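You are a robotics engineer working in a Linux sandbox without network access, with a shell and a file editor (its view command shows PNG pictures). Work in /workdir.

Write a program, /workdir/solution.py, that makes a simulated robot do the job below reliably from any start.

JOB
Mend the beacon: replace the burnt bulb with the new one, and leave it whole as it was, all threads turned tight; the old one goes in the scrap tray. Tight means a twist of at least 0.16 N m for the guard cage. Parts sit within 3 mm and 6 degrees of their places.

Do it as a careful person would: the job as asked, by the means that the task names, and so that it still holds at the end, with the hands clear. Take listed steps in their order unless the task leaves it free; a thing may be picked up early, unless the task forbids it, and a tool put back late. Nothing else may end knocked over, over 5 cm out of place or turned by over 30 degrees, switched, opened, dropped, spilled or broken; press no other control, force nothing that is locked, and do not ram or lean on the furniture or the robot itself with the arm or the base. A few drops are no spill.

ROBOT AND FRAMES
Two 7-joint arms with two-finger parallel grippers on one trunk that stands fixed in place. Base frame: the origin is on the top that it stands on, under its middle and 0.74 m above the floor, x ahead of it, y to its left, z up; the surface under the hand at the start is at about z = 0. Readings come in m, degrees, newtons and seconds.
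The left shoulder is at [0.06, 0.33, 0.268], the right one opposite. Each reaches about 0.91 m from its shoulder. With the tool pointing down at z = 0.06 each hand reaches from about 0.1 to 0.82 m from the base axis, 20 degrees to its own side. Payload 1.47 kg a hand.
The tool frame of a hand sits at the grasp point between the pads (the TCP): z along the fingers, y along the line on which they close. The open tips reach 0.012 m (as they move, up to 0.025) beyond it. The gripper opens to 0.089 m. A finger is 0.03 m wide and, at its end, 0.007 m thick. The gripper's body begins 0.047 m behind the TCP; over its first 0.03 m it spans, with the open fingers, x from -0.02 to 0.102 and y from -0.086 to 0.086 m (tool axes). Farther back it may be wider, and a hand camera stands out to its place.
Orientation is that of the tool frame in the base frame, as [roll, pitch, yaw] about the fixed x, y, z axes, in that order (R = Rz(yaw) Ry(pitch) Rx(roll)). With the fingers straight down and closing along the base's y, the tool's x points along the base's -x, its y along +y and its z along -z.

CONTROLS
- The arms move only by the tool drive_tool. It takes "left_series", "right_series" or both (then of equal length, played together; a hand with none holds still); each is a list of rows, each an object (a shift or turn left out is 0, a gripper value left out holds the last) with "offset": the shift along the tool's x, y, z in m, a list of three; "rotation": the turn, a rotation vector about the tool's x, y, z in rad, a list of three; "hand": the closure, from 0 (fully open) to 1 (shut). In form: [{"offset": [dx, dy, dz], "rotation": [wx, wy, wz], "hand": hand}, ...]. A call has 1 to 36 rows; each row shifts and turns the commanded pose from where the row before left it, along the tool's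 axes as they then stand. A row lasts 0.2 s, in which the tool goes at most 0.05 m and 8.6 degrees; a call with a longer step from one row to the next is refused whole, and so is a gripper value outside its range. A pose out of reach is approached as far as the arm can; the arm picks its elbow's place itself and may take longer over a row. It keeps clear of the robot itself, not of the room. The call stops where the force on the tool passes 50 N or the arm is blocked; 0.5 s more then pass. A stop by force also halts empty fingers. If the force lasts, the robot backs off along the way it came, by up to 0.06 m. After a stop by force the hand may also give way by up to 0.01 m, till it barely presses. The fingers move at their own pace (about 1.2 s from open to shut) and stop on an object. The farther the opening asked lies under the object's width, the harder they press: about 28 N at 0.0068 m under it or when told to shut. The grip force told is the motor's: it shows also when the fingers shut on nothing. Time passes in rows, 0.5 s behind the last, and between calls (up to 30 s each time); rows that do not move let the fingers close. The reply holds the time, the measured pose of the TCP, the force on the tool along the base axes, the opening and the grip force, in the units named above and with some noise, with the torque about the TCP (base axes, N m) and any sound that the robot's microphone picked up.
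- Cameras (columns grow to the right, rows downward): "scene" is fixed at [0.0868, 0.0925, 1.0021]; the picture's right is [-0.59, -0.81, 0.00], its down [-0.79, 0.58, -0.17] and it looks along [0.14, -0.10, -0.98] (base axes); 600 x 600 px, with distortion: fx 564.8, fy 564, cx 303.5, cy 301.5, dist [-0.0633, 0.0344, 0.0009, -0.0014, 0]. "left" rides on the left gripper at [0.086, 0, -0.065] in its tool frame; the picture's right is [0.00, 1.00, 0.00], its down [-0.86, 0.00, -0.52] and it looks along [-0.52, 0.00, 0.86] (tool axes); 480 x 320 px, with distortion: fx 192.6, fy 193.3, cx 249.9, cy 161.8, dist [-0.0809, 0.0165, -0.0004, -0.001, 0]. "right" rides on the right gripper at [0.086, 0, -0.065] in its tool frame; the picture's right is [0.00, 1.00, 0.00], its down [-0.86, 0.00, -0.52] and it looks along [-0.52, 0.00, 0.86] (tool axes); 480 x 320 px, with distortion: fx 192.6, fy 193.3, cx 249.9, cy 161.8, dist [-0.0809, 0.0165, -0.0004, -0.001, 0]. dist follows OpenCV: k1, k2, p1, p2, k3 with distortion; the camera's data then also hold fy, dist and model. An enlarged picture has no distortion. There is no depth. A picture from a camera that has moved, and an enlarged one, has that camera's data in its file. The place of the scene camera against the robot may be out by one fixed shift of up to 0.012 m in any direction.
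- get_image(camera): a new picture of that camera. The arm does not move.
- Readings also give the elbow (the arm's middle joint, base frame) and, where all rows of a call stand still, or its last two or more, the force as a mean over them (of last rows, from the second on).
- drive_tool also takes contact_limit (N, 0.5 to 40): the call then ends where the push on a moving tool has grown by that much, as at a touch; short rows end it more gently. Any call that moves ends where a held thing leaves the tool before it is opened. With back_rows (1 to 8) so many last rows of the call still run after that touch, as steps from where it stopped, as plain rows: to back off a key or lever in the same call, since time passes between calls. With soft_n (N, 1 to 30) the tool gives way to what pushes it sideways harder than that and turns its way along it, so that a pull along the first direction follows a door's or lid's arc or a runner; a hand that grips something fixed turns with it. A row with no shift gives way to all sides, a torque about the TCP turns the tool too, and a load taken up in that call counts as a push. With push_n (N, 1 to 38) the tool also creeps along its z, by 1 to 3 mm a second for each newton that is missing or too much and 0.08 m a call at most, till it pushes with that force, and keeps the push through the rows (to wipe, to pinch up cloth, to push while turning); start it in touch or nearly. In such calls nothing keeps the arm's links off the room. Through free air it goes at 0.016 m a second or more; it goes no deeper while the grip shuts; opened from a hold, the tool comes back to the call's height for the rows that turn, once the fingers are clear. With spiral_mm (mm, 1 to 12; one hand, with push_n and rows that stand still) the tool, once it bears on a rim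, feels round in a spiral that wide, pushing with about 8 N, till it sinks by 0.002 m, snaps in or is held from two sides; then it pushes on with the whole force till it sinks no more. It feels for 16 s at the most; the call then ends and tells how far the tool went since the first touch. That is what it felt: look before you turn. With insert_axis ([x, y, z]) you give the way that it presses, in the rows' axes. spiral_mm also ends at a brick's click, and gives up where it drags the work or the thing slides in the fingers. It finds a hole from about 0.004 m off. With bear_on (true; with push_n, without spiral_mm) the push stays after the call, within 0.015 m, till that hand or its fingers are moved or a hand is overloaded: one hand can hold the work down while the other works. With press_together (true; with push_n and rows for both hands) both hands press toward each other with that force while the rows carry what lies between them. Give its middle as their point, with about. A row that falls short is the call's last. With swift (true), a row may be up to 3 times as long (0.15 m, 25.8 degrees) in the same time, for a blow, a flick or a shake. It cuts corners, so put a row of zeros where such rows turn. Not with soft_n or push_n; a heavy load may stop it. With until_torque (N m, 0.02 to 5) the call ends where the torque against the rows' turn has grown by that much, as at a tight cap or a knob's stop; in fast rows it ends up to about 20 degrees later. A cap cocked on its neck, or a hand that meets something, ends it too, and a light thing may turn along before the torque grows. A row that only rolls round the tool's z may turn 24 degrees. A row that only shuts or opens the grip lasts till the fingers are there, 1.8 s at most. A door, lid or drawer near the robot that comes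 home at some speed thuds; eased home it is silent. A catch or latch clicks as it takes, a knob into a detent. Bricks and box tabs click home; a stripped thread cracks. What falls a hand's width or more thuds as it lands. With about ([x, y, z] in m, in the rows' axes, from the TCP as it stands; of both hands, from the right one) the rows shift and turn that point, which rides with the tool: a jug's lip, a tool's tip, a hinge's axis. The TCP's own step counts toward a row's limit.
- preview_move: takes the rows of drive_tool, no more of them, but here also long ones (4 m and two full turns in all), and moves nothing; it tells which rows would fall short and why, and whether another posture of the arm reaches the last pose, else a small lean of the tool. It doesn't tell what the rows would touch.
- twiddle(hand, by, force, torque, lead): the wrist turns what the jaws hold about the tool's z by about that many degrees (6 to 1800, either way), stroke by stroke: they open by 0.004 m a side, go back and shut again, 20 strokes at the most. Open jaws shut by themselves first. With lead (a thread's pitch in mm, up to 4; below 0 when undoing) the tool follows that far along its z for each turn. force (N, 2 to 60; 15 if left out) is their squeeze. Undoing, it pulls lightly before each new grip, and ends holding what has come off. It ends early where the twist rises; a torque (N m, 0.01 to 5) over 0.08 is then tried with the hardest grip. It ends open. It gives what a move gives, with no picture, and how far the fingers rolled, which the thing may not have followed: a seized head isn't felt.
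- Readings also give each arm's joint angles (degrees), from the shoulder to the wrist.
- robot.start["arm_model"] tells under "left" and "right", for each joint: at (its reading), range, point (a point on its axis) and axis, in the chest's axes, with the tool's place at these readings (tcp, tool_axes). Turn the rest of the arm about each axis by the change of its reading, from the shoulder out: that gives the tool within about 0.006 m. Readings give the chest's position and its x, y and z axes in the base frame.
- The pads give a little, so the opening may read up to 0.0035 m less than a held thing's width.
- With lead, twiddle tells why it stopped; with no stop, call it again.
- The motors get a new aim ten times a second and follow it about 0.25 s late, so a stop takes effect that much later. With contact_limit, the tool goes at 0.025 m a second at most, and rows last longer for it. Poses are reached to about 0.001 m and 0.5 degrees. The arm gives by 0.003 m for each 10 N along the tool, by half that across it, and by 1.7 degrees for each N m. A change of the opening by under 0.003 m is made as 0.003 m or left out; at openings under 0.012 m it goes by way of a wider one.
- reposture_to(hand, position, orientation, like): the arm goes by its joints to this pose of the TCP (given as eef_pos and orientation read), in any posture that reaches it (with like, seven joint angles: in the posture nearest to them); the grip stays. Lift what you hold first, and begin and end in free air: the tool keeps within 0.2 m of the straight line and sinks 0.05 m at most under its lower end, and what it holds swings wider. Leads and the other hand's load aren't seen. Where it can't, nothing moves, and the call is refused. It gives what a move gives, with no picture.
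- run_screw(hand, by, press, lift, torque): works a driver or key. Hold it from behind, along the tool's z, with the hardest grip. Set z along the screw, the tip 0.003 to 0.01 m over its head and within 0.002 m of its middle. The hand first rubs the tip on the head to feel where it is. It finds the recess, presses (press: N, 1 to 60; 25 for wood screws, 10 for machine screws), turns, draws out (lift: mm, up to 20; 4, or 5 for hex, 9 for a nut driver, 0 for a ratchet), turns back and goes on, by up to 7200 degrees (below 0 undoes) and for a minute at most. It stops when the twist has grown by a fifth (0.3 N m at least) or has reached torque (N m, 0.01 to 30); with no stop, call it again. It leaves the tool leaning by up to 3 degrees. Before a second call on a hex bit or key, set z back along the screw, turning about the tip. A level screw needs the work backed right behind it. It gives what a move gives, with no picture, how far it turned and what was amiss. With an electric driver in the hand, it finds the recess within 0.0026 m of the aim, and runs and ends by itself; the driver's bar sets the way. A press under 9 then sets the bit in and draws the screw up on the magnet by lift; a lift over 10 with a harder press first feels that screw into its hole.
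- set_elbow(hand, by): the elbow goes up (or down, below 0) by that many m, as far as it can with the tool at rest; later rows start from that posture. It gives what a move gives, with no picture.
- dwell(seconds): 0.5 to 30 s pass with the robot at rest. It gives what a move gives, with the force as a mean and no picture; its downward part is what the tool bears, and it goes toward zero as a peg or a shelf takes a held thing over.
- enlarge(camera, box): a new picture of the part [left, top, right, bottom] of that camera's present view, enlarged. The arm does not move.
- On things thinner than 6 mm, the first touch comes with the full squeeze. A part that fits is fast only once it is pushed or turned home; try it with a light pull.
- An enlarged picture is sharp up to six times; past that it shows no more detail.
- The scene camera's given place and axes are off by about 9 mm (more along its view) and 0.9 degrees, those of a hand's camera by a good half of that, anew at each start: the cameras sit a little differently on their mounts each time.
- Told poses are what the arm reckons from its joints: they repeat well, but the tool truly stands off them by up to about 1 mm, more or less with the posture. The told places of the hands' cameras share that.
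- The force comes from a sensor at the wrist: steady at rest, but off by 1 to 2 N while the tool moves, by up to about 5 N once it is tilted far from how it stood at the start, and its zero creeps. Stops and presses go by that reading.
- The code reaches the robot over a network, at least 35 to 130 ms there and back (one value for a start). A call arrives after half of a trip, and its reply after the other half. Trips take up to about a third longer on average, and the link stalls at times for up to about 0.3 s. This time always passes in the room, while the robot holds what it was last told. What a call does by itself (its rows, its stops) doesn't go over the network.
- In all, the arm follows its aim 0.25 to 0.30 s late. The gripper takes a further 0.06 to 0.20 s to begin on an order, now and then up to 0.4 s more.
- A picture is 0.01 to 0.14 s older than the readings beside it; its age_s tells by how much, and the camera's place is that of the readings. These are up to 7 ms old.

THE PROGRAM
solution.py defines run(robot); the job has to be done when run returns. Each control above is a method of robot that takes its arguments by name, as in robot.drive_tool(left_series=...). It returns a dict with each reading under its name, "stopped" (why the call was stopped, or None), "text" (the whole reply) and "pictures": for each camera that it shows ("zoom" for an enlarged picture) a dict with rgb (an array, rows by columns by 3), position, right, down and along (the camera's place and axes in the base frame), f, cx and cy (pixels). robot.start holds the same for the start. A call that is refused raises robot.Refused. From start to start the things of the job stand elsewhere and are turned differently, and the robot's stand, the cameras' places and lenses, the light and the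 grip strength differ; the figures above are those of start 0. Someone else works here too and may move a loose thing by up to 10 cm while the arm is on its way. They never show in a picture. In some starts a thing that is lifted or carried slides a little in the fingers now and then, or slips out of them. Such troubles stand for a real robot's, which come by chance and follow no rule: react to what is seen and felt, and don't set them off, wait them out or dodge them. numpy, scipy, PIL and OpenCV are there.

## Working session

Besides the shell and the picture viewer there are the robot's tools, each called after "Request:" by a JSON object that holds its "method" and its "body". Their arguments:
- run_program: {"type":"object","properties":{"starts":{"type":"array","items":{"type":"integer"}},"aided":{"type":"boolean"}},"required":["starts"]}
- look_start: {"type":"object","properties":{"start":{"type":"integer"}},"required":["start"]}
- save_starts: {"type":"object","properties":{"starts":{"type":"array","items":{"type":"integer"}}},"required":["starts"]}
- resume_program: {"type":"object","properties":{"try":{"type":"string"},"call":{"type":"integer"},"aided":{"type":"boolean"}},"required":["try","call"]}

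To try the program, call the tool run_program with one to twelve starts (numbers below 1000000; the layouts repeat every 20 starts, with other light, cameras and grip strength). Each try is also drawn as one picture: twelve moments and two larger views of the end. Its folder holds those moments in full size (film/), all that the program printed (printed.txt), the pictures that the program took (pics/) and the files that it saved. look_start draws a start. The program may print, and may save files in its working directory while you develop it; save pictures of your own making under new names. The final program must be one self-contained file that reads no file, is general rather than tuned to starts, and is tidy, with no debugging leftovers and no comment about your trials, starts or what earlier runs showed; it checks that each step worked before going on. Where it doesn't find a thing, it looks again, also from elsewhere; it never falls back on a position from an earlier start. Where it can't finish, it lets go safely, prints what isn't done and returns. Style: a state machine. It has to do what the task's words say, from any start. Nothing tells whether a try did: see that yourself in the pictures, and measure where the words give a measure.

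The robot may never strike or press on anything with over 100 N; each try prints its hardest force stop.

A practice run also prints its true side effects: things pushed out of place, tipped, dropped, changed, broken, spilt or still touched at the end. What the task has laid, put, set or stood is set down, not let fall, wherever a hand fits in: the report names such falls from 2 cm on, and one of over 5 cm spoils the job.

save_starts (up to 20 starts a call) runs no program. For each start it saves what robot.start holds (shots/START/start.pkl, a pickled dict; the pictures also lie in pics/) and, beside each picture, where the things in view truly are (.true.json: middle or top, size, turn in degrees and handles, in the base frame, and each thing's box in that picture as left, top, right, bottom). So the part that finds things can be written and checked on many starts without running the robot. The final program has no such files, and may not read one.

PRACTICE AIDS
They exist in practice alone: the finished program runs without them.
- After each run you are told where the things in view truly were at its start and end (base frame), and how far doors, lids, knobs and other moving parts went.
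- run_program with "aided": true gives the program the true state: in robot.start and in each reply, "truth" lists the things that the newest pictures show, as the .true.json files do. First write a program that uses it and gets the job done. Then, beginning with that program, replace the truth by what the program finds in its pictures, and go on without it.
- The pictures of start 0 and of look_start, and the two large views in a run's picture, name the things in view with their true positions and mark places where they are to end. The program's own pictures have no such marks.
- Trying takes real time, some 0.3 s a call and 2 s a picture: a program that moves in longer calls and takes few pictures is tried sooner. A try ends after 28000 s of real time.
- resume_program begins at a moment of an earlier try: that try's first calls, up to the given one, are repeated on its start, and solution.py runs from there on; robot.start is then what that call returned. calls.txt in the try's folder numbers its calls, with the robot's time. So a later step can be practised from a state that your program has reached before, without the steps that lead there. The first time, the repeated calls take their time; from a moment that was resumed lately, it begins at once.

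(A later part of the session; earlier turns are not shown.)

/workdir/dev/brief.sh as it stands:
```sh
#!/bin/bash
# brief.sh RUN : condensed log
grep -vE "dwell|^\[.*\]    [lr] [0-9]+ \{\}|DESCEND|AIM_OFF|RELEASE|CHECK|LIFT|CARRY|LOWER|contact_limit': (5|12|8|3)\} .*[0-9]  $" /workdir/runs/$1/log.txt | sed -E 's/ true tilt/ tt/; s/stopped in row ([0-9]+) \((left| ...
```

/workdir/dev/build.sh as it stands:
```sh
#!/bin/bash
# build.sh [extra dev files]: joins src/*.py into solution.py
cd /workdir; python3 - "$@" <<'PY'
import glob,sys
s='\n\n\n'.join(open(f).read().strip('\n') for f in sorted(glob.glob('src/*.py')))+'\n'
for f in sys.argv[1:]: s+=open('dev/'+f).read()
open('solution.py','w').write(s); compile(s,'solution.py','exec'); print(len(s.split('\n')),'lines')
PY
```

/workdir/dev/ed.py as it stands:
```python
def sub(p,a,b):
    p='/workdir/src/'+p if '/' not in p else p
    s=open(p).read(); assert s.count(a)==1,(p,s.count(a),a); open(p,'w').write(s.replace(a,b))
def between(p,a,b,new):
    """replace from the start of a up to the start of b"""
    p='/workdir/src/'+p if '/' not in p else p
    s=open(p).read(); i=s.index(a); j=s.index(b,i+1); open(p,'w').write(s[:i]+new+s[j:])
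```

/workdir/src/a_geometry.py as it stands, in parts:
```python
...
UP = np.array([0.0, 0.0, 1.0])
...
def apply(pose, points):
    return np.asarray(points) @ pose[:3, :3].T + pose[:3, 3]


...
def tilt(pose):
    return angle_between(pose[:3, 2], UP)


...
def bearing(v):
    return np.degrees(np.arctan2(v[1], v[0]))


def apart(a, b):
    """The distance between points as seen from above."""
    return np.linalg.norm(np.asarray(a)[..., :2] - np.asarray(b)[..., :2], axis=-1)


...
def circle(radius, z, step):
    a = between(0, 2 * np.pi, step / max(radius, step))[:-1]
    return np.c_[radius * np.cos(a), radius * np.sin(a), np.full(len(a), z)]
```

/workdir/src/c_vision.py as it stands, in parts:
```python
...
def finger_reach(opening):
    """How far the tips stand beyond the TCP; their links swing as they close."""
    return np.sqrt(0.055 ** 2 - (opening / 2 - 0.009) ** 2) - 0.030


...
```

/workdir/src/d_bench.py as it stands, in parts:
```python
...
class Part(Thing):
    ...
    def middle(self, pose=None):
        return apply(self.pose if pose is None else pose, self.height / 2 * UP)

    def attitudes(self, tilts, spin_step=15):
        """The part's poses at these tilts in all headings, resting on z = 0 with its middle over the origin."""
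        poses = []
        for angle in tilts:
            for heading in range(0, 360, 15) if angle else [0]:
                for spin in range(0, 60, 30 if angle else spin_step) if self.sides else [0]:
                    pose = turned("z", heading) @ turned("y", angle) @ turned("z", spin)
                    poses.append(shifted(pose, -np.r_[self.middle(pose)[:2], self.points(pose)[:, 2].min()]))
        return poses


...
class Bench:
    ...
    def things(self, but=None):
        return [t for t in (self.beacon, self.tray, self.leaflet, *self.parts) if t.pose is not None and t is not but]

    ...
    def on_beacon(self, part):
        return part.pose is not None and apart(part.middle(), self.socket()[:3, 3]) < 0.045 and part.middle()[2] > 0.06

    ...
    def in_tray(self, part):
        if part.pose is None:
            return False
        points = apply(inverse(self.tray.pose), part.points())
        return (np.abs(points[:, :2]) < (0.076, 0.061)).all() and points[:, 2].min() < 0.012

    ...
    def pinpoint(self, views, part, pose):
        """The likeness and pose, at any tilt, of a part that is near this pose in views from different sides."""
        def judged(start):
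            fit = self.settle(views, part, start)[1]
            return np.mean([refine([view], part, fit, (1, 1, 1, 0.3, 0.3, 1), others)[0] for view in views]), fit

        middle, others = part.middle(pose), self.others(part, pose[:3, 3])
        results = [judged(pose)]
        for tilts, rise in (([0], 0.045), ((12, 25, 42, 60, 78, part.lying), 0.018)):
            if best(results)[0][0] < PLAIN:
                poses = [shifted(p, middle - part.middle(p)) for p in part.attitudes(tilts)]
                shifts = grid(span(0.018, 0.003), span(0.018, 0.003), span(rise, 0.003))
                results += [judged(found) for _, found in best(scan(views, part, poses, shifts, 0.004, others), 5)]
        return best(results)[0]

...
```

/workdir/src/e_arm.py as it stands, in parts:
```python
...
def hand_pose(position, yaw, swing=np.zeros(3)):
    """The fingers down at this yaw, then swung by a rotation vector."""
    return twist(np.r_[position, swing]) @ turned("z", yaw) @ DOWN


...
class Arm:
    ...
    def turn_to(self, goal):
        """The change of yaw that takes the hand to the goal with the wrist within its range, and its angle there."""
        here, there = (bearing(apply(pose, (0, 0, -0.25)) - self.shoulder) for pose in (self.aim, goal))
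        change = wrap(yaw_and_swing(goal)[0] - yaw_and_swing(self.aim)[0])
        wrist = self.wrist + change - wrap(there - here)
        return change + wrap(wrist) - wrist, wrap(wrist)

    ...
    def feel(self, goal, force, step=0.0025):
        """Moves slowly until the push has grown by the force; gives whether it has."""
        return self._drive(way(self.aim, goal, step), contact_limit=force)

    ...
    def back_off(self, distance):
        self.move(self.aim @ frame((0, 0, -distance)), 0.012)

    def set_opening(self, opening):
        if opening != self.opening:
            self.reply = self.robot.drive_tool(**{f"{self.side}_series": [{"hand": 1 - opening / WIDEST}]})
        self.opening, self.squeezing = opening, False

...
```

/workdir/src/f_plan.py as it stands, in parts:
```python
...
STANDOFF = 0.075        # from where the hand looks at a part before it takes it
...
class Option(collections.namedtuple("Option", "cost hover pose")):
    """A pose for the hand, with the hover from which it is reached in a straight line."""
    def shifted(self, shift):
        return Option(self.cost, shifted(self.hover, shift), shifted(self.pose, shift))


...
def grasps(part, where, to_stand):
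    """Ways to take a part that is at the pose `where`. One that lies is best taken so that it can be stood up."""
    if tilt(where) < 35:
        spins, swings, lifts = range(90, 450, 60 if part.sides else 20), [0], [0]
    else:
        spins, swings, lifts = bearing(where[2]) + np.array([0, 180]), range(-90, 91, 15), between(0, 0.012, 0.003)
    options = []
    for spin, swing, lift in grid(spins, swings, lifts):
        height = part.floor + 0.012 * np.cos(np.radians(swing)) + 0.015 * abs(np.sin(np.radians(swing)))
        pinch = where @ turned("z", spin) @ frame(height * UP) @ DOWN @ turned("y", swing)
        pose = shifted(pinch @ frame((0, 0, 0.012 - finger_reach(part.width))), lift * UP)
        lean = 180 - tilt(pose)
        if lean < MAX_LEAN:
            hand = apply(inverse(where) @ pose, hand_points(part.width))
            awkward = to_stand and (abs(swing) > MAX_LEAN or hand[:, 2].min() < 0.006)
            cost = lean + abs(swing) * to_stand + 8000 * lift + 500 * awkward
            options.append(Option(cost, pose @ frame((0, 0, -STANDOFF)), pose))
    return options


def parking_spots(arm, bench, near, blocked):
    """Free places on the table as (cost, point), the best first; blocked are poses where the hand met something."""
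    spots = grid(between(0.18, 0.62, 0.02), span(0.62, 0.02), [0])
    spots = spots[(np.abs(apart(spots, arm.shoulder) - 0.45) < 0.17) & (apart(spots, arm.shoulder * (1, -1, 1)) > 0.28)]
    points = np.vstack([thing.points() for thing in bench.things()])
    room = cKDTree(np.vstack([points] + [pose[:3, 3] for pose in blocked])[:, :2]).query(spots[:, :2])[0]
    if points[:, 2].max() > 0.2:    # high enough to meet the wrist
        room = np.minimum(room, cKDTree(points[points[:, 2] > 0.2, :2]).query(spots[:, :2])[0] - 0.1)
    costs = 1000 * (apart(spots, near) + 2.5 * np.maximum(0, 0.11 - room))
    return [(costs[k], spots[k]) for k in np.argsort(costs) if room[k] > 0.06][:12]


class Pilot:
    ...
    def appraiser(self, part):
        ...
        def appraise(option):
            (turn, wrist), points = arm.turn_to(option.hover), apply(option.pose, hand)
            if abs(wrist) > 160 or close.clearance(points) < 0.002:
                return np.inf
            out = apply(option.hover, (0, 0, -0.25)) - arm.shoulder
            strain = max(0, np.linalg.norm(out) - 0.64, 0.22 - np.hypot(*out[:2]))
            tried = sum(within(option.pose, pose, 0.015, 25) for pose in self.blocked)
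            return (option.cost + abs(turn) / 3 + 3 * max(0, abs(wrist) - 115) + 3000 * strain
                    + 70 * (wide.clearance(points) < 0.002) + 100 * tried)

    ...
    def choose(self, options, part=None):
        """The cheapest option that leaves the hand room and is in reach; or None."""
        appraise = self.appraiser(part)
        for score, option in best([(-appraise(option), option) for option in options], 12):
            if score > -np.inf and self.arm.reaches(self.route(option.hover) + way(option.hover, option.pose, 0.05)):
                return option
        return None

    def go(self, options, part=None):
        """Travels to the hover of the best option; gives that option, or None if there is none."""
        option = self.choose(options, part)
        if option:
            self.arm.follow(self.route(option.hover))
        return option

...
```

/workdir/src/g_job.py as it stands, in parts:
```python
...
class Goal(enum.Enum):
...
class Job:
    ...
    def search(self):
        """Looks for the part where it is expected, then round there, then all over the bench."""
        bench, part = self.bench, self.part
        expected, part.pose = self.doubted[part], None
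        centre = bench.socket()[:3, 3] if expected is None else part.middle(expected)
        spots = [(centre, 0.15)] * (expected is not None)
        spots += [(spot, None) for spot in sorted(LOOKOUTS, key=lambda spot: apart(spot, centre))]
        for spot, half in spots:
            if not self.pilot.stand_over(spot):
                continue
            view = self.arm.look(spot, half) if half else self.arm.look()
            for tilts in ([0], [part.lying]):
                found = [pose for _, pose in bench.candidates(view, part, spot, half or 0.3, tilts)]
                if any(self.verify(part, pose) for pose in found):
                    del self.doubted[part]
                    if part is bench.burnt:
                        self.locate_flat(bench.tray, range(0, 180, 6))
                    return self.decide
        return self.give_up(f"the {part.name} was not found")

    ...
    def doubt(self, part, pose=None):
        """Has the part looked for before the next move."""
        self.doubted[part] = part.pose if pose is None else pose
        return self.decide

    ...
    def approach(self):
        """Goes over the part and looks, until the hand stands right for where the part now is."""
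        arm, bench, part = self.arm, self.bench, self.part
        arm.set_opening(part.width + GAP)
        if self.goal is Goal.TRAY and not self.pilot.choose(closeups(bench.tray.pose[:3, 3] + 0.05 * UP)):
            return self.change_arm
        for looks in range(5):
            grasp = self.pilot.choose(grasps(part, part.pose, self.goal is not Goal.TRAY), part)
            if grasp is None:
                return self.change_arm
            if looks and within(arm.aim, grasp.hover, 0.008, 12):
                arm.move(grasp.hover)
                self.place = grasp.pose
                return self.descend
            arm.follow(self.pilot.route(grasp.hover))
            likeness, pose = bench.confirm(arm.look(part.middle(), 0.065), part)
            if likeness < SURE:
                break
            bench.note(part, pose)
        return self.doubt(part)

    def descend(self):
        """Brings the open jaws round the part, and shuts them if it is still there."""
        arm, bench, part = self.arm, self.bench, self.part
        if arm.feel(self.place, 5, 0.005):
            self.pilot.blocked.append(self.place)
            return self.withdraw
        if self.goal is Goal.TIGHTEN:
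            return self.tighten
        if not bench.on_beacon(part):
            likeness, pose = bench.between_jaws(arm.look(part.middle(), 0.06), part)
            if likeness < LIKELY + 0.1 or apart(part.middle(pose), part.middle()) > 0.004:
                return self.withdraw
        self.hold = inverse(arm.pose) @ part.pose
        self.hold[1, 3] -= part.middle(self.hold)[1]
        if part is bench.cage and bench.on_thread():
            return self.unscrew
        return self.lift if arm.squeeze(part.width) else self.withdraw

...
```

View /workdir/my/z.png

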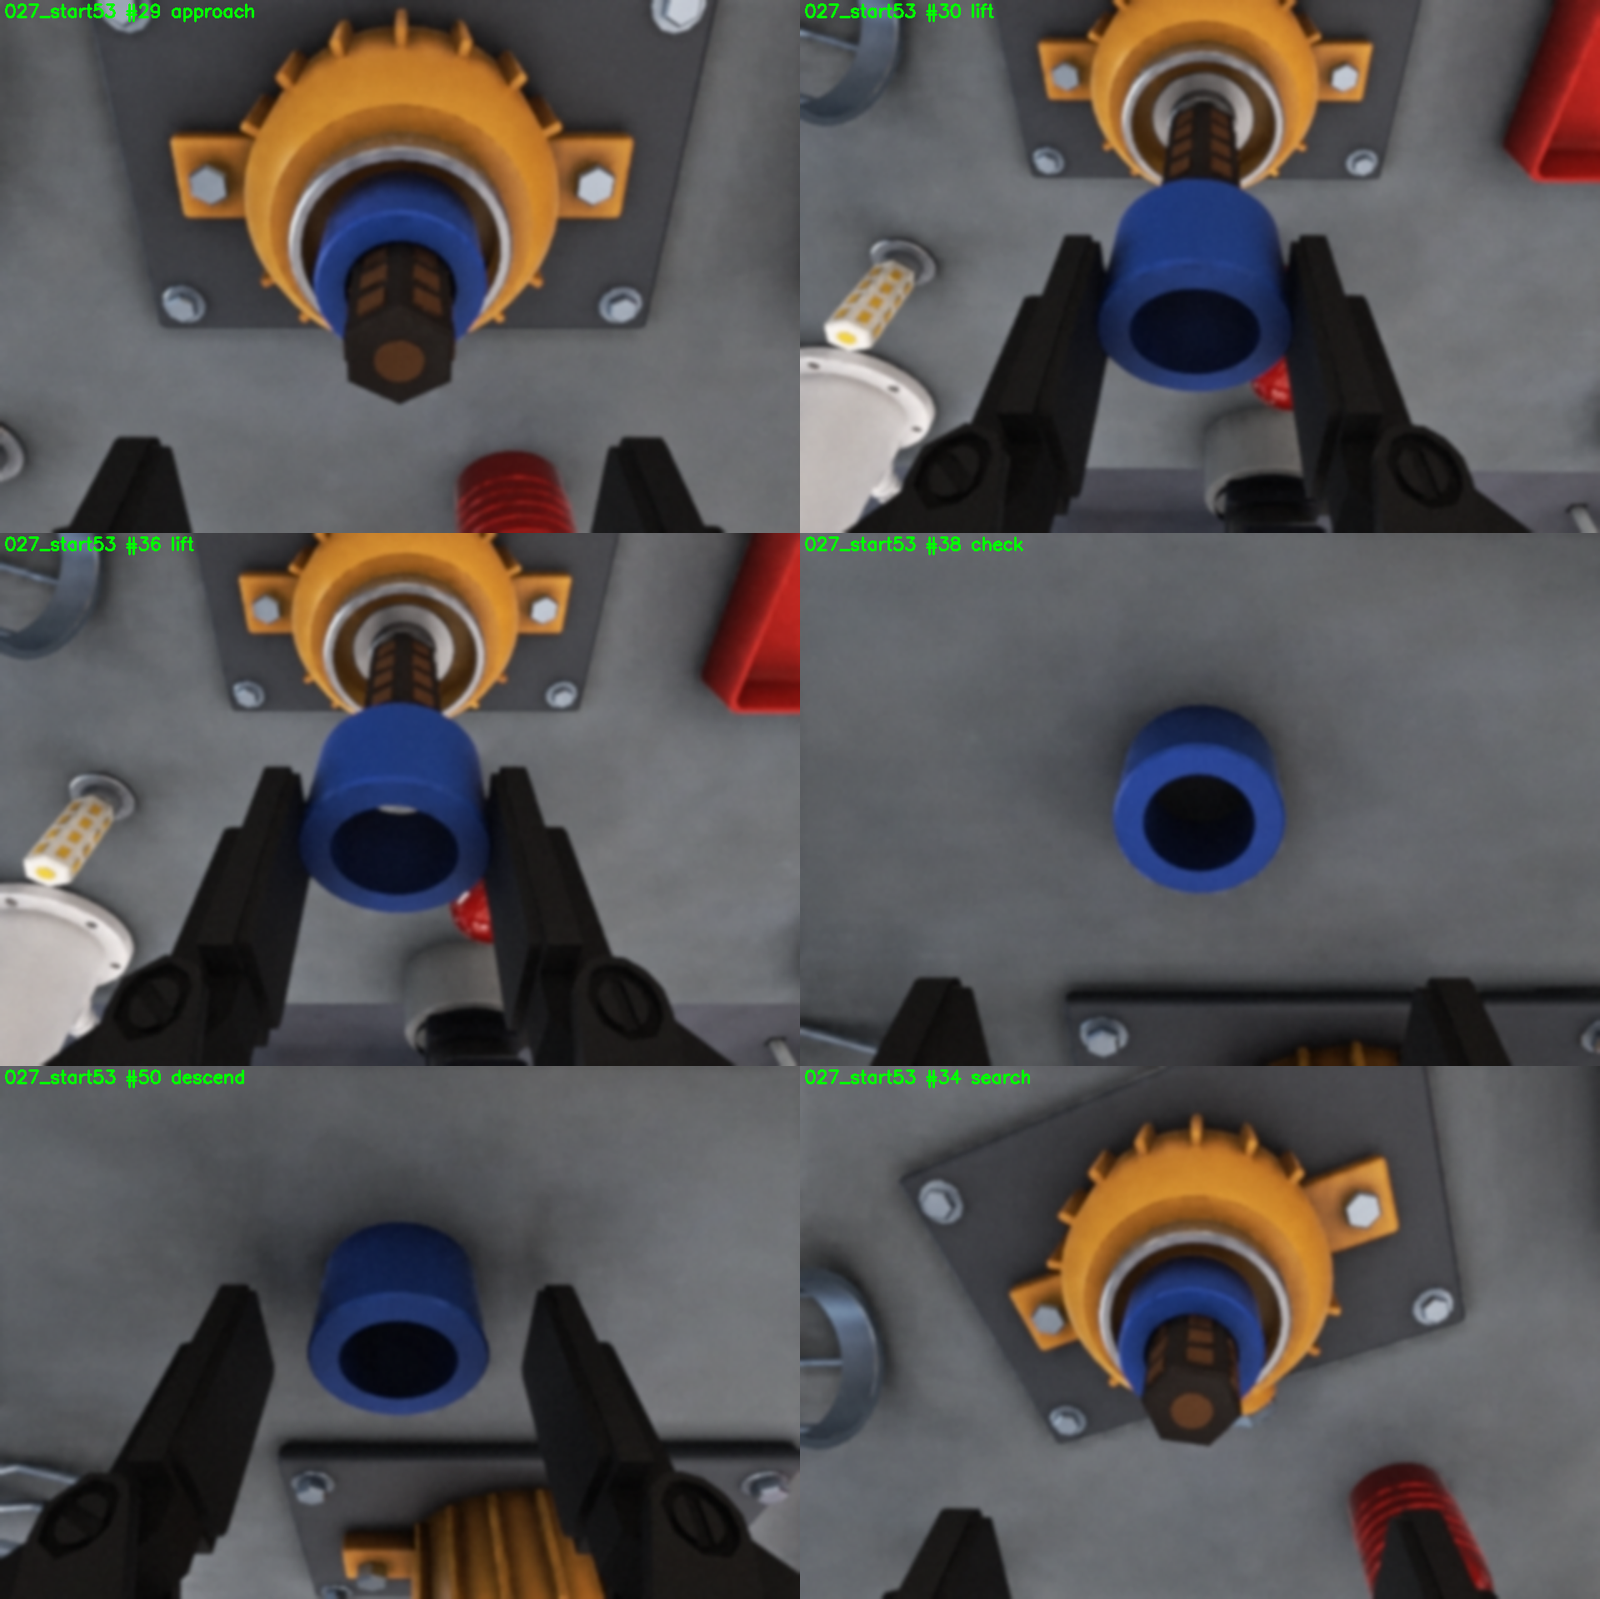

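```bash
cd /workdir; cp -r src /tmp/src_before_nudge; cd dev; python3 - <<'E'
from ed import *
sub('d_bench.py','''            for heading in range(0, 360, 15) if angle else [0]:
                for spin in range(0, 60, 30 if angle else spin_step) if self.sides else [0]:''','''            for heading in range(0, 360, 15) if angle % 180 else [0]:
                for spin in range(0, 60, 30 if angle % 180 else 15) if self.sides else [0]:''')
sub('d_bench.py','def attitudes(self, tilts, spin_step=15):','def attitudes(self, tilts):')
sub('d_bench.py','for tilts, rise in (([0], 0.045),','for tilts, rise in (((0, 180), 0.045),')
sub('g_job.py','for tilts in ([0], [part.lying]):','for tilts in ([0], [180], [part.lying]):')
sub('f_plan.py','''    else:
        spins, swings, lifts = bearing(where[2]) + np.array([0, 180]), range(-90, 91, 15), between(0, 0.012, 0.003)
''','''    elif tilt(where) < 145:
        spins, swings, lifts = bearing(where[2]) + np.array([0, 180]), range(-90, 91, 15), between(0, 0.012, 0.003)
    else:       # on its head, only a part with a plain round wall can be taken
        spins, swings, lifts = [] if part.sides else range(0, 360, 30), (-135, 135), between(0, 0.012, 0.003)
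''')
sub('f_plan.py','''def parking_spots(''','''def drags(bench, part):
    """The shift that takes a part into the most room, and poses with shut fingers just over its top to start from."""
    points, others = part.points(), np.vstack([thing.points() for thing in bench.things(but=part)])
    tree = cKDTree(others[others[:, 2] > 0.008, :2])
    shift = max(circle(0.05, 0, 0.012),
                key=lambda shift: sum(tree.query((points + s * shift)[:, :2])[0].min() for s in (0.2, 0.4, 0.7, 1)))
    top = points[points[:, 2] > points[:, 2].max() - 0.002].mean(axis=0)
    start = top - 0.2 * shift + (finger_reach(0) + 0.008) * UP
    poses = [(100 * (turn % 180 > 0), hand_pose(start, bearing(shift) + turn)) for turn in range(0, 360, 45)]
    return shift, [Option(cost, shifted(pose, 0.04 * UP), pose) for cost, pose in poses]


def parking_spots(''')
sub('f_plan.py','''            (turn, wrist), points = arm.turn_to(option.hover), apply(option.pose, hand)
''','''            turn, wrist = arm.turn_to(option.hover)
            points = np.vstack([apply(option.pose + s * (option.hover - option.pose), hand) for s in (0, 0.3, 0.6, 1)])
''')
sub('g_job.py','''            if grasp is None:
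                return self.change_arm
''','''            if grasp is None:
                return self.make_room
''')
sub('g_job.py','''    def descend(self):''','''    def make_room(self):
        """The part cannot be taken as it is: a loose part next to it is moved away, or else it is dragged clear."""
        bench = self.bench
        for other in bench.parts:
            if (other is not self.part and not bench.on_beacon(other) and not bench.in_tray(other)
                    and apart(other.middle(), self.part.middle()) < 0.11
                    and self.pilot.choose(grasps(other, other.pose, True), other)):
                self.part, self.goal = other, Goal.TABLE
                return self.approach
        return self.drag

    def drag(self):
        """Draws the part along with a light press of the shut fingers; one that stands on its head is laid over."""
        arm, part = self.arm, self.part
        shift, starts = drags(self.bench, part)
        arm.set_opening(0.0)
        start = self.pilot.go(starts)
        if start is None:
            return self.change_arm
        if not arm.feel(start.pose, 3):
            arm.feel(shifted(start.pose, -0.018 * UP), 2, 0.001)
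            arm.feel(shifted(arm.aim, shift), 10)
        arm.back_off(STANDOFF)
        return self.doubt(part, shifted(part.pose, shift / 2))

    def descend(self):''')
E
cd ..; cat dev/resume.sh | head -3; dev/resume.sh 027_start54 255 approach; sed -n 250,262p runs/027_start54/calls.txt | cut -c1-160
```

```text
#!/bin/bash
# resume.sh RUN CALL STATE [extra.py]: builds solution.py so that it goes on from that snapshot
cd /workdir; python3 - "$@" <<'PY'
1761 lines
250 491.8 s preview_move
251 494.8 s drive_tool
252 494.9 s enlarge
253 495.2 s preview_move
254 499.4 s drive_tool
255 499.5 s enlarge
256 516.9 s preview_move
257 521.7 s drive_tool
258 522.8 s dwell
259 524.2 s reposture_to
260 524.3 s preview_move
261 530.9 s drive_tool
262 532.0 s dwell
```

Request:
{"method": "resume_program", "body": {"try": "027_start54", "call": 255, "aided": true}}

```text
start 54: the program ran to its end; ended at 898 s after 210 calls; force stops 0; side effects: none; picture: runs/028_start54/film.png
truly, at the start (base frame, m): bulb middle [0.171, 0.014, 0.029], turned -13.0 degrees; beacon dome middle [0.29, 0.1, 0.095], turned -90.0 degrees; guard cage middle [0.29, 0.1, 0.106], turned -90.0 degrees; scrap tray top [0.3, -0.13, 0.004], turned -90.0 degrees; leaflet middle [0.537, 0.235, 0.133], turned -110.0 degrees; scrap tray middle [0.3, -0.13, 0.015], turned -90.0 degrees
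truly, at the end (base frame, m): beacon dome middle [0.29, 0.1, 0.095], turned -176.0 degrees; guard cage middle [0.29, 0.1, 0.106], turned -24.0 degrees; burnt bulb middle [0.3, -0.13, 0.033], turned -90.0 degrees; scrap tray top [0.3, -0.13, 0.004], turned -90.0 degrees; box of beacon domes middle [0.68, 0.7, 0.05], turned -87.0 degrees; box of spare seals middle [0.695, -0.535, 0.03], turned -86.0 degrees
The beacon is mended; the cage was turned to 0.29 N m.
```

```bash
cd /workdir; dev/brief.sh 028_start54 190 | head -80; cat runs/028_start54/printed.txt | head
```

```text
[255    0.0] APPROACH dome SOCKET left elbow (91.2 468.1 530.0)
[255    0.0] MAKE_ROOM dome SOCKET left elbow (91.2 468.1 530.0)
[256    0.0] APPROACH guard cage TABLE left elbow (91.2 468.1 530.0)
[260  503.6]   confirm #0 1.1s guard cage 0.74 (341.1 251.6 47.9) tilt 0.2 yaw 114 ERR (0.1 -0.4 -0.1) tt 0 yaw -65.0
[264  510.3]   between_jaws #1 0.2s guard cage 0.73 (340.8 251.4 48.1) tilt 0.2 yaw 114 ERR (-0.2 -0.6 0.1) tt 0 yaw -65.0
[267  513.9]   in_hand #2 0.9s guard cage 0.76 hold (-1.4 1.6 135.4) swing 0.8 | (340.0 251.3 48.1) tilt 0.5 yaw 111 ERR (1.0 0.3 0.1) tt 1 yaw -69.0
[269  516.1] UPSET guard cage TABLE left elbow (21.1 503.2 507.0) the part has left the fingers
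[269  516.1] RECOVER guard cage TABLE left elbow (21.1 503.2 507.0)
[271  519.5] SEARCH guard cage TABLE left elbow (8.0 513.0 497.0)
[274  524.8]   candidates #3 3.3s guard cage [0] 0.51 (340.0 251.0 47.9) tilt 0.1 yaw 51 ERR (-0.0 -0.0 -0.1) tt 0 yaw -69.0 | 0.39 (257.2 101.1 48.0) tilt 0.6 yaw -6 ERR (-82.8 -149.9 -0.0)
[275  524.8]   confirm #4 1.8s guard cage 0.50 (339.9 251.2 47.6) tilt 0.1 yaw 51 ERR (-0.1 0.2 -0.4) tt 0 yaw -69.0
[281  538.0]   pinpoint #6 0.6s guard cage 0.69 (339.7 250.8 48.5) tilt 0.2 yaw 51 ERR (-0.3 -0.2 0.5) tt 0 yaw -69.0
[281  538.0] APPROACH dome SOCKET left elbow (39.1 542.1 474.9)
[282  540.0] MAKE_ROOM dome SOCKET left elbow (39.1 542.1 474.9)
[283  540.0] APPROACH guard cage TABLE left elbow (39.1 542.1 474.9)
[287  543.2]   confirm #7 1.0s guard cage 0.74 (339.7 251.2 47.8) tilt 0.2 yaw 51 ERR (-0.3 0.2 -0.2) tt 0 yaw -69.0
[291  549.6]   between_jaws #8 0.1s guard cage 0.71 (339.9 250.8 48.2) tilt 0.2 yaw 51 ERR (-0.1 -0.2 0.2) tt 0 yaw -69.0
[294  553.1]   in_hand #9 1.3s guard cage 0.74 hold (1.2 -0.3 105.7) swing 0.4 | (339.4 251.4 78.1) tilt 0.1 yaw 51 ERR (-0.6 -0.6 0.1) tt 0 yaw -69.0
[297  559.0]   in_hand #10 0.6s guard cage 0.76 hold (1.3 -0.4 105.6) swing 0.3 | (339.8 340.0 157.9) tilt 0.3 yaw 59 ERR (-0.2 -0.0 -0.1) tt 0 yaw -60.0
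[301  574.0]    l 25 {'cl': 3} p=(338.7 340.7 105.4) F=[-0.5, -0.5, 0.6] Tz=0.01 w=0.0315 j7=10.4 e=0.44 STOP18  
[304  577.7]   confirm #11 0.9s guard cage 0.74 (339.9 339.7 47.9) tilt 0.2 yaw 59 ERR (-0.1 -0.3 -0.1) tt 0 yaw -60.0
[304  577.7] APPROACH dome SOCKET left elbow (-27.0 561.0 435.2)
[308  585.8]   confirm #12 0.2s dome 0.38 (376.4 200.6 24.9) tilt 91.6 yaw -172 ERR (0.4 1.6 -4.1) tt 101 yaw -59.0
[308  585.8] SEARCH dome SOCKET left elbow (189.2 575.9 374.9)
[311  589.5]   candidates #13 1.3s dome [0] 0.35 (341.2 189.3 37.5) tilt 2.4 yaw -0 ERR (-34.8 -9.7 8.5) tt 101 yaw -59.0 | 0.33 (383.8 203.2 37.5) tilt 0.1 yaw -0 ERR (7.8 4.2 8.5) true til
[312  589.5]   confirm #14 0.2s dome 0.27 (365.2 196.5 37.4) tilt 2.4 yaw 0 ERR (-10.8 -2.5 8.4) tt 101 yaw -59.0
[313  589.5]   confirm #15 0.1s dome 0.40 (386.1 202.8 37.5) tilt 0.0 yaw 0 ERR (10.1 3.8 8.5) tt 101 yaw -59.0
[319  599.5]   pinpoint #17 17.5s dome 0.73 (376.9 199.6 28.7) tilt 100.5 yaw -165 ERR (0.9 0.6 -0.3) tt 101 yaw -59.0
[319  599.5] APPROACH dome SOCKET left elbow (141.0 544.1 458.8)
[322  621.4]   confirm #18 0.2s dome 0.76 (376.9 199.5 28.7) tilt 100.9 yaw -165 ERR (0.9 0.5 -0.3) tt 101 yaw -59.0
[326  626.9]   between_jaws #19 0.1s dome 0.79 (377.0 200.0 27.7) tilt 101.5 yaw -164 ERR (1.0 1.0 -1.3) tt 101 yaw -59.0
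[329  631.0]   in_hand #20 0.2s dome 0.88 hold (43.6 0.5 19.3) swing 89.7 | (377.2 199.7 58.7) tilt 100.5 yaw -165 ERR (1.2 -0.3 -0.3) tt 101 yaw -59.0
[332  640.2]   in_hand #21 0.1s dome 0.85 hold (43.7 0.4 24.4) swing 89.7 | (379.7 480.2 130.0) tilt 89.8 yaw -4 ERR (0.7 1.2 0.0) tt 91 yaw -29.0
[336  655.5]    l 26 {'cl': 3} p=(382.6 485.7 49.3) F=[-0.6, -0.5, 0.2] Tz=0.02 w=0.0501 j7=-92.5 e=0.32 STOP21  
[339  659.2]   confirm #22 0.1s dome 0.79 (379.3 479.4 24.7) tilt 89.2 yaw 34 ERR (0.3 0.4 -0.3) tt 90 yaw -30.0
[339  659.2] APPROACH dome SOCKET left elbow (-24.9 604.9 345.1)
[342  662.5]   confirm #23 0.1s dome 0.64 (378.6 478.7 23.8) tilt 89.0 yaw 39 ERR (-0.4 -0.3 -1.2) tt 90 yaw -30.0
[346  667.9]   between_jaws #24 0.0s dome 0.71 (379.1 478.5 23.3) tilt 89.1 yaw 36 ERR (0.1 -0.5 -1.7) tt 90 yaw -30.0
[349  671.9]   in_hand #25 0.1s dome 0.81 hold (34.0 0.1 45.4) swing 44.8 | (378.7 478.7 53.6) tilt 88.9 yaw 41 ERR (-0.3 -0.3 -1.4) tt 90 yaw -30.0
[352  682.1]   in_hand #26 0.1s dome 0.82 hold (34.0 -0.1 45.0) swing 44.8 | (341.1 500.4 147.7) tilt 0.1 yaw 119 ERR (-0.9 1.4 0.7) tt 1 yaw -27.0
[357  697.9]    l 24 {'cl': 3} p=(343.6 493.6 56.3) F=[-0.7, -0.1, 0.0] Tz=-0.08 w=0.0501 j7=-14.4 e=0.49 STOP18  
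[360  701.7]   confirm #27 0.1s dome 0.77 (339.6 499.7 36.9) tilt 0.3 yaw 119 ERR (-1.4 1.7 -0.1) tt 0 yaw -27.0
[360  701.7] APPROACH dome SOCKET left elbow (146.0 483.2 508.0)
[363  705.3]   confirm #28 0.1s dome 0.91 (341.1 497.9 37.9) tilt 0.2 yaw 119 ERR (0.1 -0.1 0.9) tt 0 yaw -27.0
[367  710.6]   between_jaws #29 0.0s dome 0.85 (341.1 497.9 37.3) tilt 0.8 yaw 119 ERR (0.1 -0.1 0.3) tt 0 yaw -27.0
[370  714.6]   in_hand #30 0.1s dome 0.69 hold (-0.1 -0.1 52.6) swing 0.2 | (341.0 498.6 67.6) tilt 0.2 yaw 119 ERR (0.0 -0.4 0.6) tt 0 yaw -27.0
[374  722.9]   in_hand #31 0.2s dome 0.82 hold (-0.3 -0.2 53.1) swing 0.3 | (288.4 100.6 183.8) tilt 0.3 yaw -30 ERR (0.4 -0.4 -0.2) tt 0 yaw -176.0
[374  722.9]   sight_beacon #31 0.1s (290.0 99.8 0.0) tilt 0.0 yaw -90
[377  735.4]    l 25 {'cl': 3} p=(289.7 99.8 110.3) F=[-0.6, -0.2, 0.1] Tz=0.02 w=0.0507 j7=-107.0 e=0.40 STOP19  
[380  739.0]   confirm #32 0.2s dome 0.77 (290.1 99.8 95.5) tilt 0.0 yaw -90 ERR (0.1 -0.2 0.5) tt 0 yaw -176.0
[380  739.0] APPROACH guard cage SOCKET left elbow (234.9 522.0 413.1)
[384  744.2]   confirm #33 0.6s guard cage 0.70 (340.4 340.2 48.0) tilt 0.2 yaw 119 ERR (0.4 0.2 0.0) tt 0 yaw -60.0
[388  750.2]   between_jaws #34 0.1s guard cage 0.72 (340.5 339.7 48.0) tilt 0.1 yaw 119 ERR (0.5 -0.3 -0.0) tt 0 yaw -60.0
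[390  753.7]    l 6 {'cl': 12} p=(340.8 340.8 135.3) F=[-0.5, -0.5, -0.5] Tz=0.01 w=0.0231 j7=-100.1 e=0.33 STOP6 the held thing left  
[390  753.7] UPSET guard cage SOCKET left elbow (22.0 618.1 333.9) the part has left the fingers
[390  753.7] RECOVER guard cage SOCKET left elbow (22.0 618.1 333.9)
[392  756.9] SEARCH guard cage SOCKET left elbow (28.1 615.0 348.0)
[395  759.7]   candidates #35 2.2s guard cage [0] 0.51 (340.4 340.2 47.9) tilt 0.1 yaw -0 ERR (0.4 0.2 -0.1) tt 0 yaw -60.0 | 0.21 (492.0 327.6 48.0) tilt 1.5 yaw 47 ERR (152.0 -12.4 -0.0) t
[396  759.7]   confirm #36 0.7s guard cage 0.48 (340.4 340.4 47.7) tilt 0.1 yaw -0 ERR (0.4 0.4 -0.3) tt 0 yaw -60.0
[402  770.8]   pinpoint #38 0.3s guard cage 0.71 (340.4 340.2 48.5) tilt 0.2 yaw -0 ERR (0.4 0.2 0.5) tt 0 yaw -60.0
[402  770.8] APPROACH guard cage SOCKET left elbow (-26.1 555.0 441.9)
[405  773.4]   confirm #39 0.7s guard cage 0.71 (340.1 340.3 47.7) tilt 0.2 yaw 60 ERR (0.1 0.3 -0.3) tt 0 yaw -60.0
[409  779.2]   between_jaws #40 0.1s guard cage 0.73 (340.4 340.1 48.1) tilt 0.2 yaw 60 ERR (0.4 0.1 0.1) tt 0 yaw -60.0
[412  783.3]   in_hand #41 0.4s guard cage 0.76 hold (0.2 -0.0 105.6) swing 0.1 | (340.0 340.8 78.1) tilt 0.2 yaw 60 ERR (-0.0 -0.2 0.1) tt 0 yaw -60.0
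[415  789.7]   in_hand #42 0.9s guard cage 0.71 hold (0.3 -0.1 105.6) swing 0.2 | (289.7 99.6 211.6) tilt 0.6 yaw 89 ERR (-0.3 -0.4 -0.4) tt 1 yaw -30.0
[415  789.7]   sight_beacon #42 0.1s (290.3 99.9 0.0) tilt 0.0 yaw -90
[419  804.7]    l 25 {'cl': 3} p=(289.2 100.0 169.6) F=[-1.0, -0.8, 0.0] Tz=-0.02 w=0.0315 j7=56.9 e=0.55 STOP16  
[422  808.4]   confirm #43 1.9s guard cage 0.73 (289.8 100.0 112.0) tilt 0.1 yaw 89 ERR (-0.2 -0.0 0.0) tt 0 yaw -31.0
[422  808.4] APPROACH guard cage TIGHTEN left elbow (45.0 446.9 541.0)
[425  812.4]   confirm #44 2.5s guard cage 0.72 (290.2 99.8 112.0) tilt 0.1 yaw 89 ERR (0.2 -0.2 -0.0) tt 0 yaw -31.0
[428  820.1] TIGHTEN guard cage TIGHTEN left elbow (54.1 424.9 550.0)
[431  827.0]    l 19 {'push_n': 4, 'until_torque': 0.12} p=(289.5 100.0 168.7) F=[-1.9, 1.1, 4.9] Tz=0.03 w=0.0321 j7=-98.7 e=0.52  
[437  839.6]    l 19 {'push_n': 4, 'until_torque': 0.12} p=(289.5 100.1 165.7) F=[-1.2, 0.6, 3.4] Tz=0.04 w=0.0321 j7=-116.8 e=0.54  
[441  850.5]    l 19 {'push_n': 4, 'until_torque': 0.12} p=(289.2 100.0 164.5) F=[-3.8, -0.9, 3.7] Tz=0.03 w=0.0315 j7=-117.3 e=0.54  
[446  863.1]    l 19 {'push_n': 4, 'until_torque': 0.12} p=(289.7 99.9 163.3) F=[-0.1, -1.7, 4.3] Tz=0.05 w=0.0315 j7=-115.8 e=0.55  
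[452  875.1]    l 19 {'push_n': 4, 'until_torque': 0.12} p=(290.1 100.6 162.4) F=[0.1, -0.2, 1.0] Tz=-0.16 w=0.0312 j7=-62.7 e=0.56 STOP16 the torque grew by  
[458  881.0]   confirm #45 2.5s guard cage 0.68 (290.1 100.3 106.1) tilt 0.1 yaw -84 ERR (0.1 0.3 0.1) tt 0 yaw -24.0
[458  881.0] REVIEW guard cage TIGHTEN left elbow (17.8 425.0 546.8)
[461  887.2]   find_flat #46 1.2s scrap tray 0.93 (299.5 -130.8 0.0) tilt 0.0 yaw 90 ERR (-0.5 -0.8) tt 0 yaw -90.0
[462  887.2]   confirm #47 0.2s burnt bulb 0.76 (299.2 -130.7 34.3) tilt 0.2 yaw -31 ERR (-0.8 -0.7 1.3) tt 0 yaw -90.0
The beacon is mended; the cage was turned to 0.29 N m.
```

```bash
cd /workdir/dev; python3 - <<'E'
from ed import *
sub('d_bench.py','((12, 25, 42, 60, 78, part.lying), 0.018)','((12, 25, 42, 60, 78, part.lying, 105, 122), 0.018)')
E
cd ..; sed -n '/^\[26[4-9]/p' runs/028_start54/log.txt | cut -c1-220; grep -nE "^\[(22[89]|230)" runs/027_start58/log.txt | cut -c1-100;  grep -nE "^\[21[0-9]" runs/027_start56/log.txt | cut -c1-100; dev/resume.sh 027_start58 229 approach
```

```text
[264  510.3]   between_jaws #1 0.2s guard cage 0.73 (340.8 251.4 48.1) tilt 0.2 yaw 114 ERR (-0.2 -0.6 0.1) true tilt 0 yaw -65.0
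[265  512.1] LIFT guard cage TABLE left elbow (37.0 489.0 519.2)
[266  513.9]    l 6 {'contact_limit': 12} p=(340.6 252.1 135.3) F=[-0.6, -0.1, -0.5] Tz=0.01 w=0.0321 j7=9.1 e=0.51  
[267  513.9]   in_hand #2 0.9s guard cage 0.76 hold (-1.4 1.6 135.4) swing 0.8 | (340.0 251.3 48.1) tilt 0.5 yaw 111 ERR (1.0 0.3 0.1) true tilt 1 yaw -69.0
[267  513.9] CARRY guard cage TABLE left elbow (23.2 500.8 508.0)
[269  516.1]    l 20 {} p=(340.4 251.9 140.4) F=[-0.2, 0.2, -0.2] Tz=0.01 w=0.0225 j7=9.0 e=0.51 stopped in row 1 (left hand): the held thing left  
[269  516.1] UPSET guard cage TABLE left elbow (21.1 503.2 507.0) the part has left the fingers
[269  516.1] RECOVER guard cage TABLE left elbow (21.1 503.2 507.0)
177:[228  441.3] CHECK holding collar SOCKET left elbow (44.0 364.8 562.9)
178:[229  441.3]   confirm #46 0.1s holding collar 0.80 (340.7 99.3 75.6) tilt 0.0 yaw -90 ERR (0.7 
179:[229  441.3] APPROACH dome SOCKET left elbow (44.0 364.8 562.9)
180:[230  442.7] CHANGE_ARM dome SOCKET left elbow (44.0 364.8 562.9)
170:[211  414.0] DROP guard cage (326.0 170.8 195.9) tilt 0.4 yaw -95 ERR (-15.0 -131.2 117.9) true 
171:[212  415.1]    l 1 {} p=(324.8 171.2 253.1) F=[0.0, -0.1, 0.2] Tz=0.01 w=0.04 j7=13.0 e=0.53  [
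172:[213  416.2]    dwell (324.7 171.2 253.1) (419.7 -579.9 359.5)
173:[215  418.7] UPSET guard cage SOCKET left elbow (-74.0 320.0 534.0) the part has left the finger
174:[215  418.7] RECOVER guard cage SOCKET left elbow (-74.0 320.0 534.0)
175:[217  422.1] SEARCH guard cage SOCKET left elbow (-74.2 320.9 534.0)
1761 lines
```

Request:
{"method": "resume_program", "body": {"try": "027_start58", "call": 229, "aided": true}}

```text
start 58: the program ran to its end; ended at 1355 s after 301 calls; force stops 0; side effects: none; picture: runs/029_start58/film.png
truly, at the start (base frame, m): bulb middle [0.368, 0.265, 0.029], turned 105.0 degrees; beacon dome middle [0.34, 0.1, 0.095], turned -90.0 degrees; guard cage middle [0.34, 0.1, 0.106], turned -90.0 degrees; scrap tray top [0.35, -0.13, 0.004], turned -90.0 degrees; leaflet middle [0.562, 0.216, 0.133], turned -85.0 degrees; scrap tray middle [0.35, -0.13, 0.015], turned -90.0 degrees
truly, at the end (base frame, m): bulb middle [0.34, 0.1, 0.087], turned 90.0 degrees; holding collar middle [0.34, 0.1, 0.075], turned -91.0 degrees; beacon dome middle [0.261, -0.043, 0.025], turned -25.0 degrees; guard cage middle [0.181, 0.041, 0.048], turned -92.0 degrees; scrap tray top [0.35, -0.13, 0.004], turned -90.0 degrees
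Stopped, as the dome could not be placed. Not done: fit the dome, fit the guard cage, tighten the cage.
```

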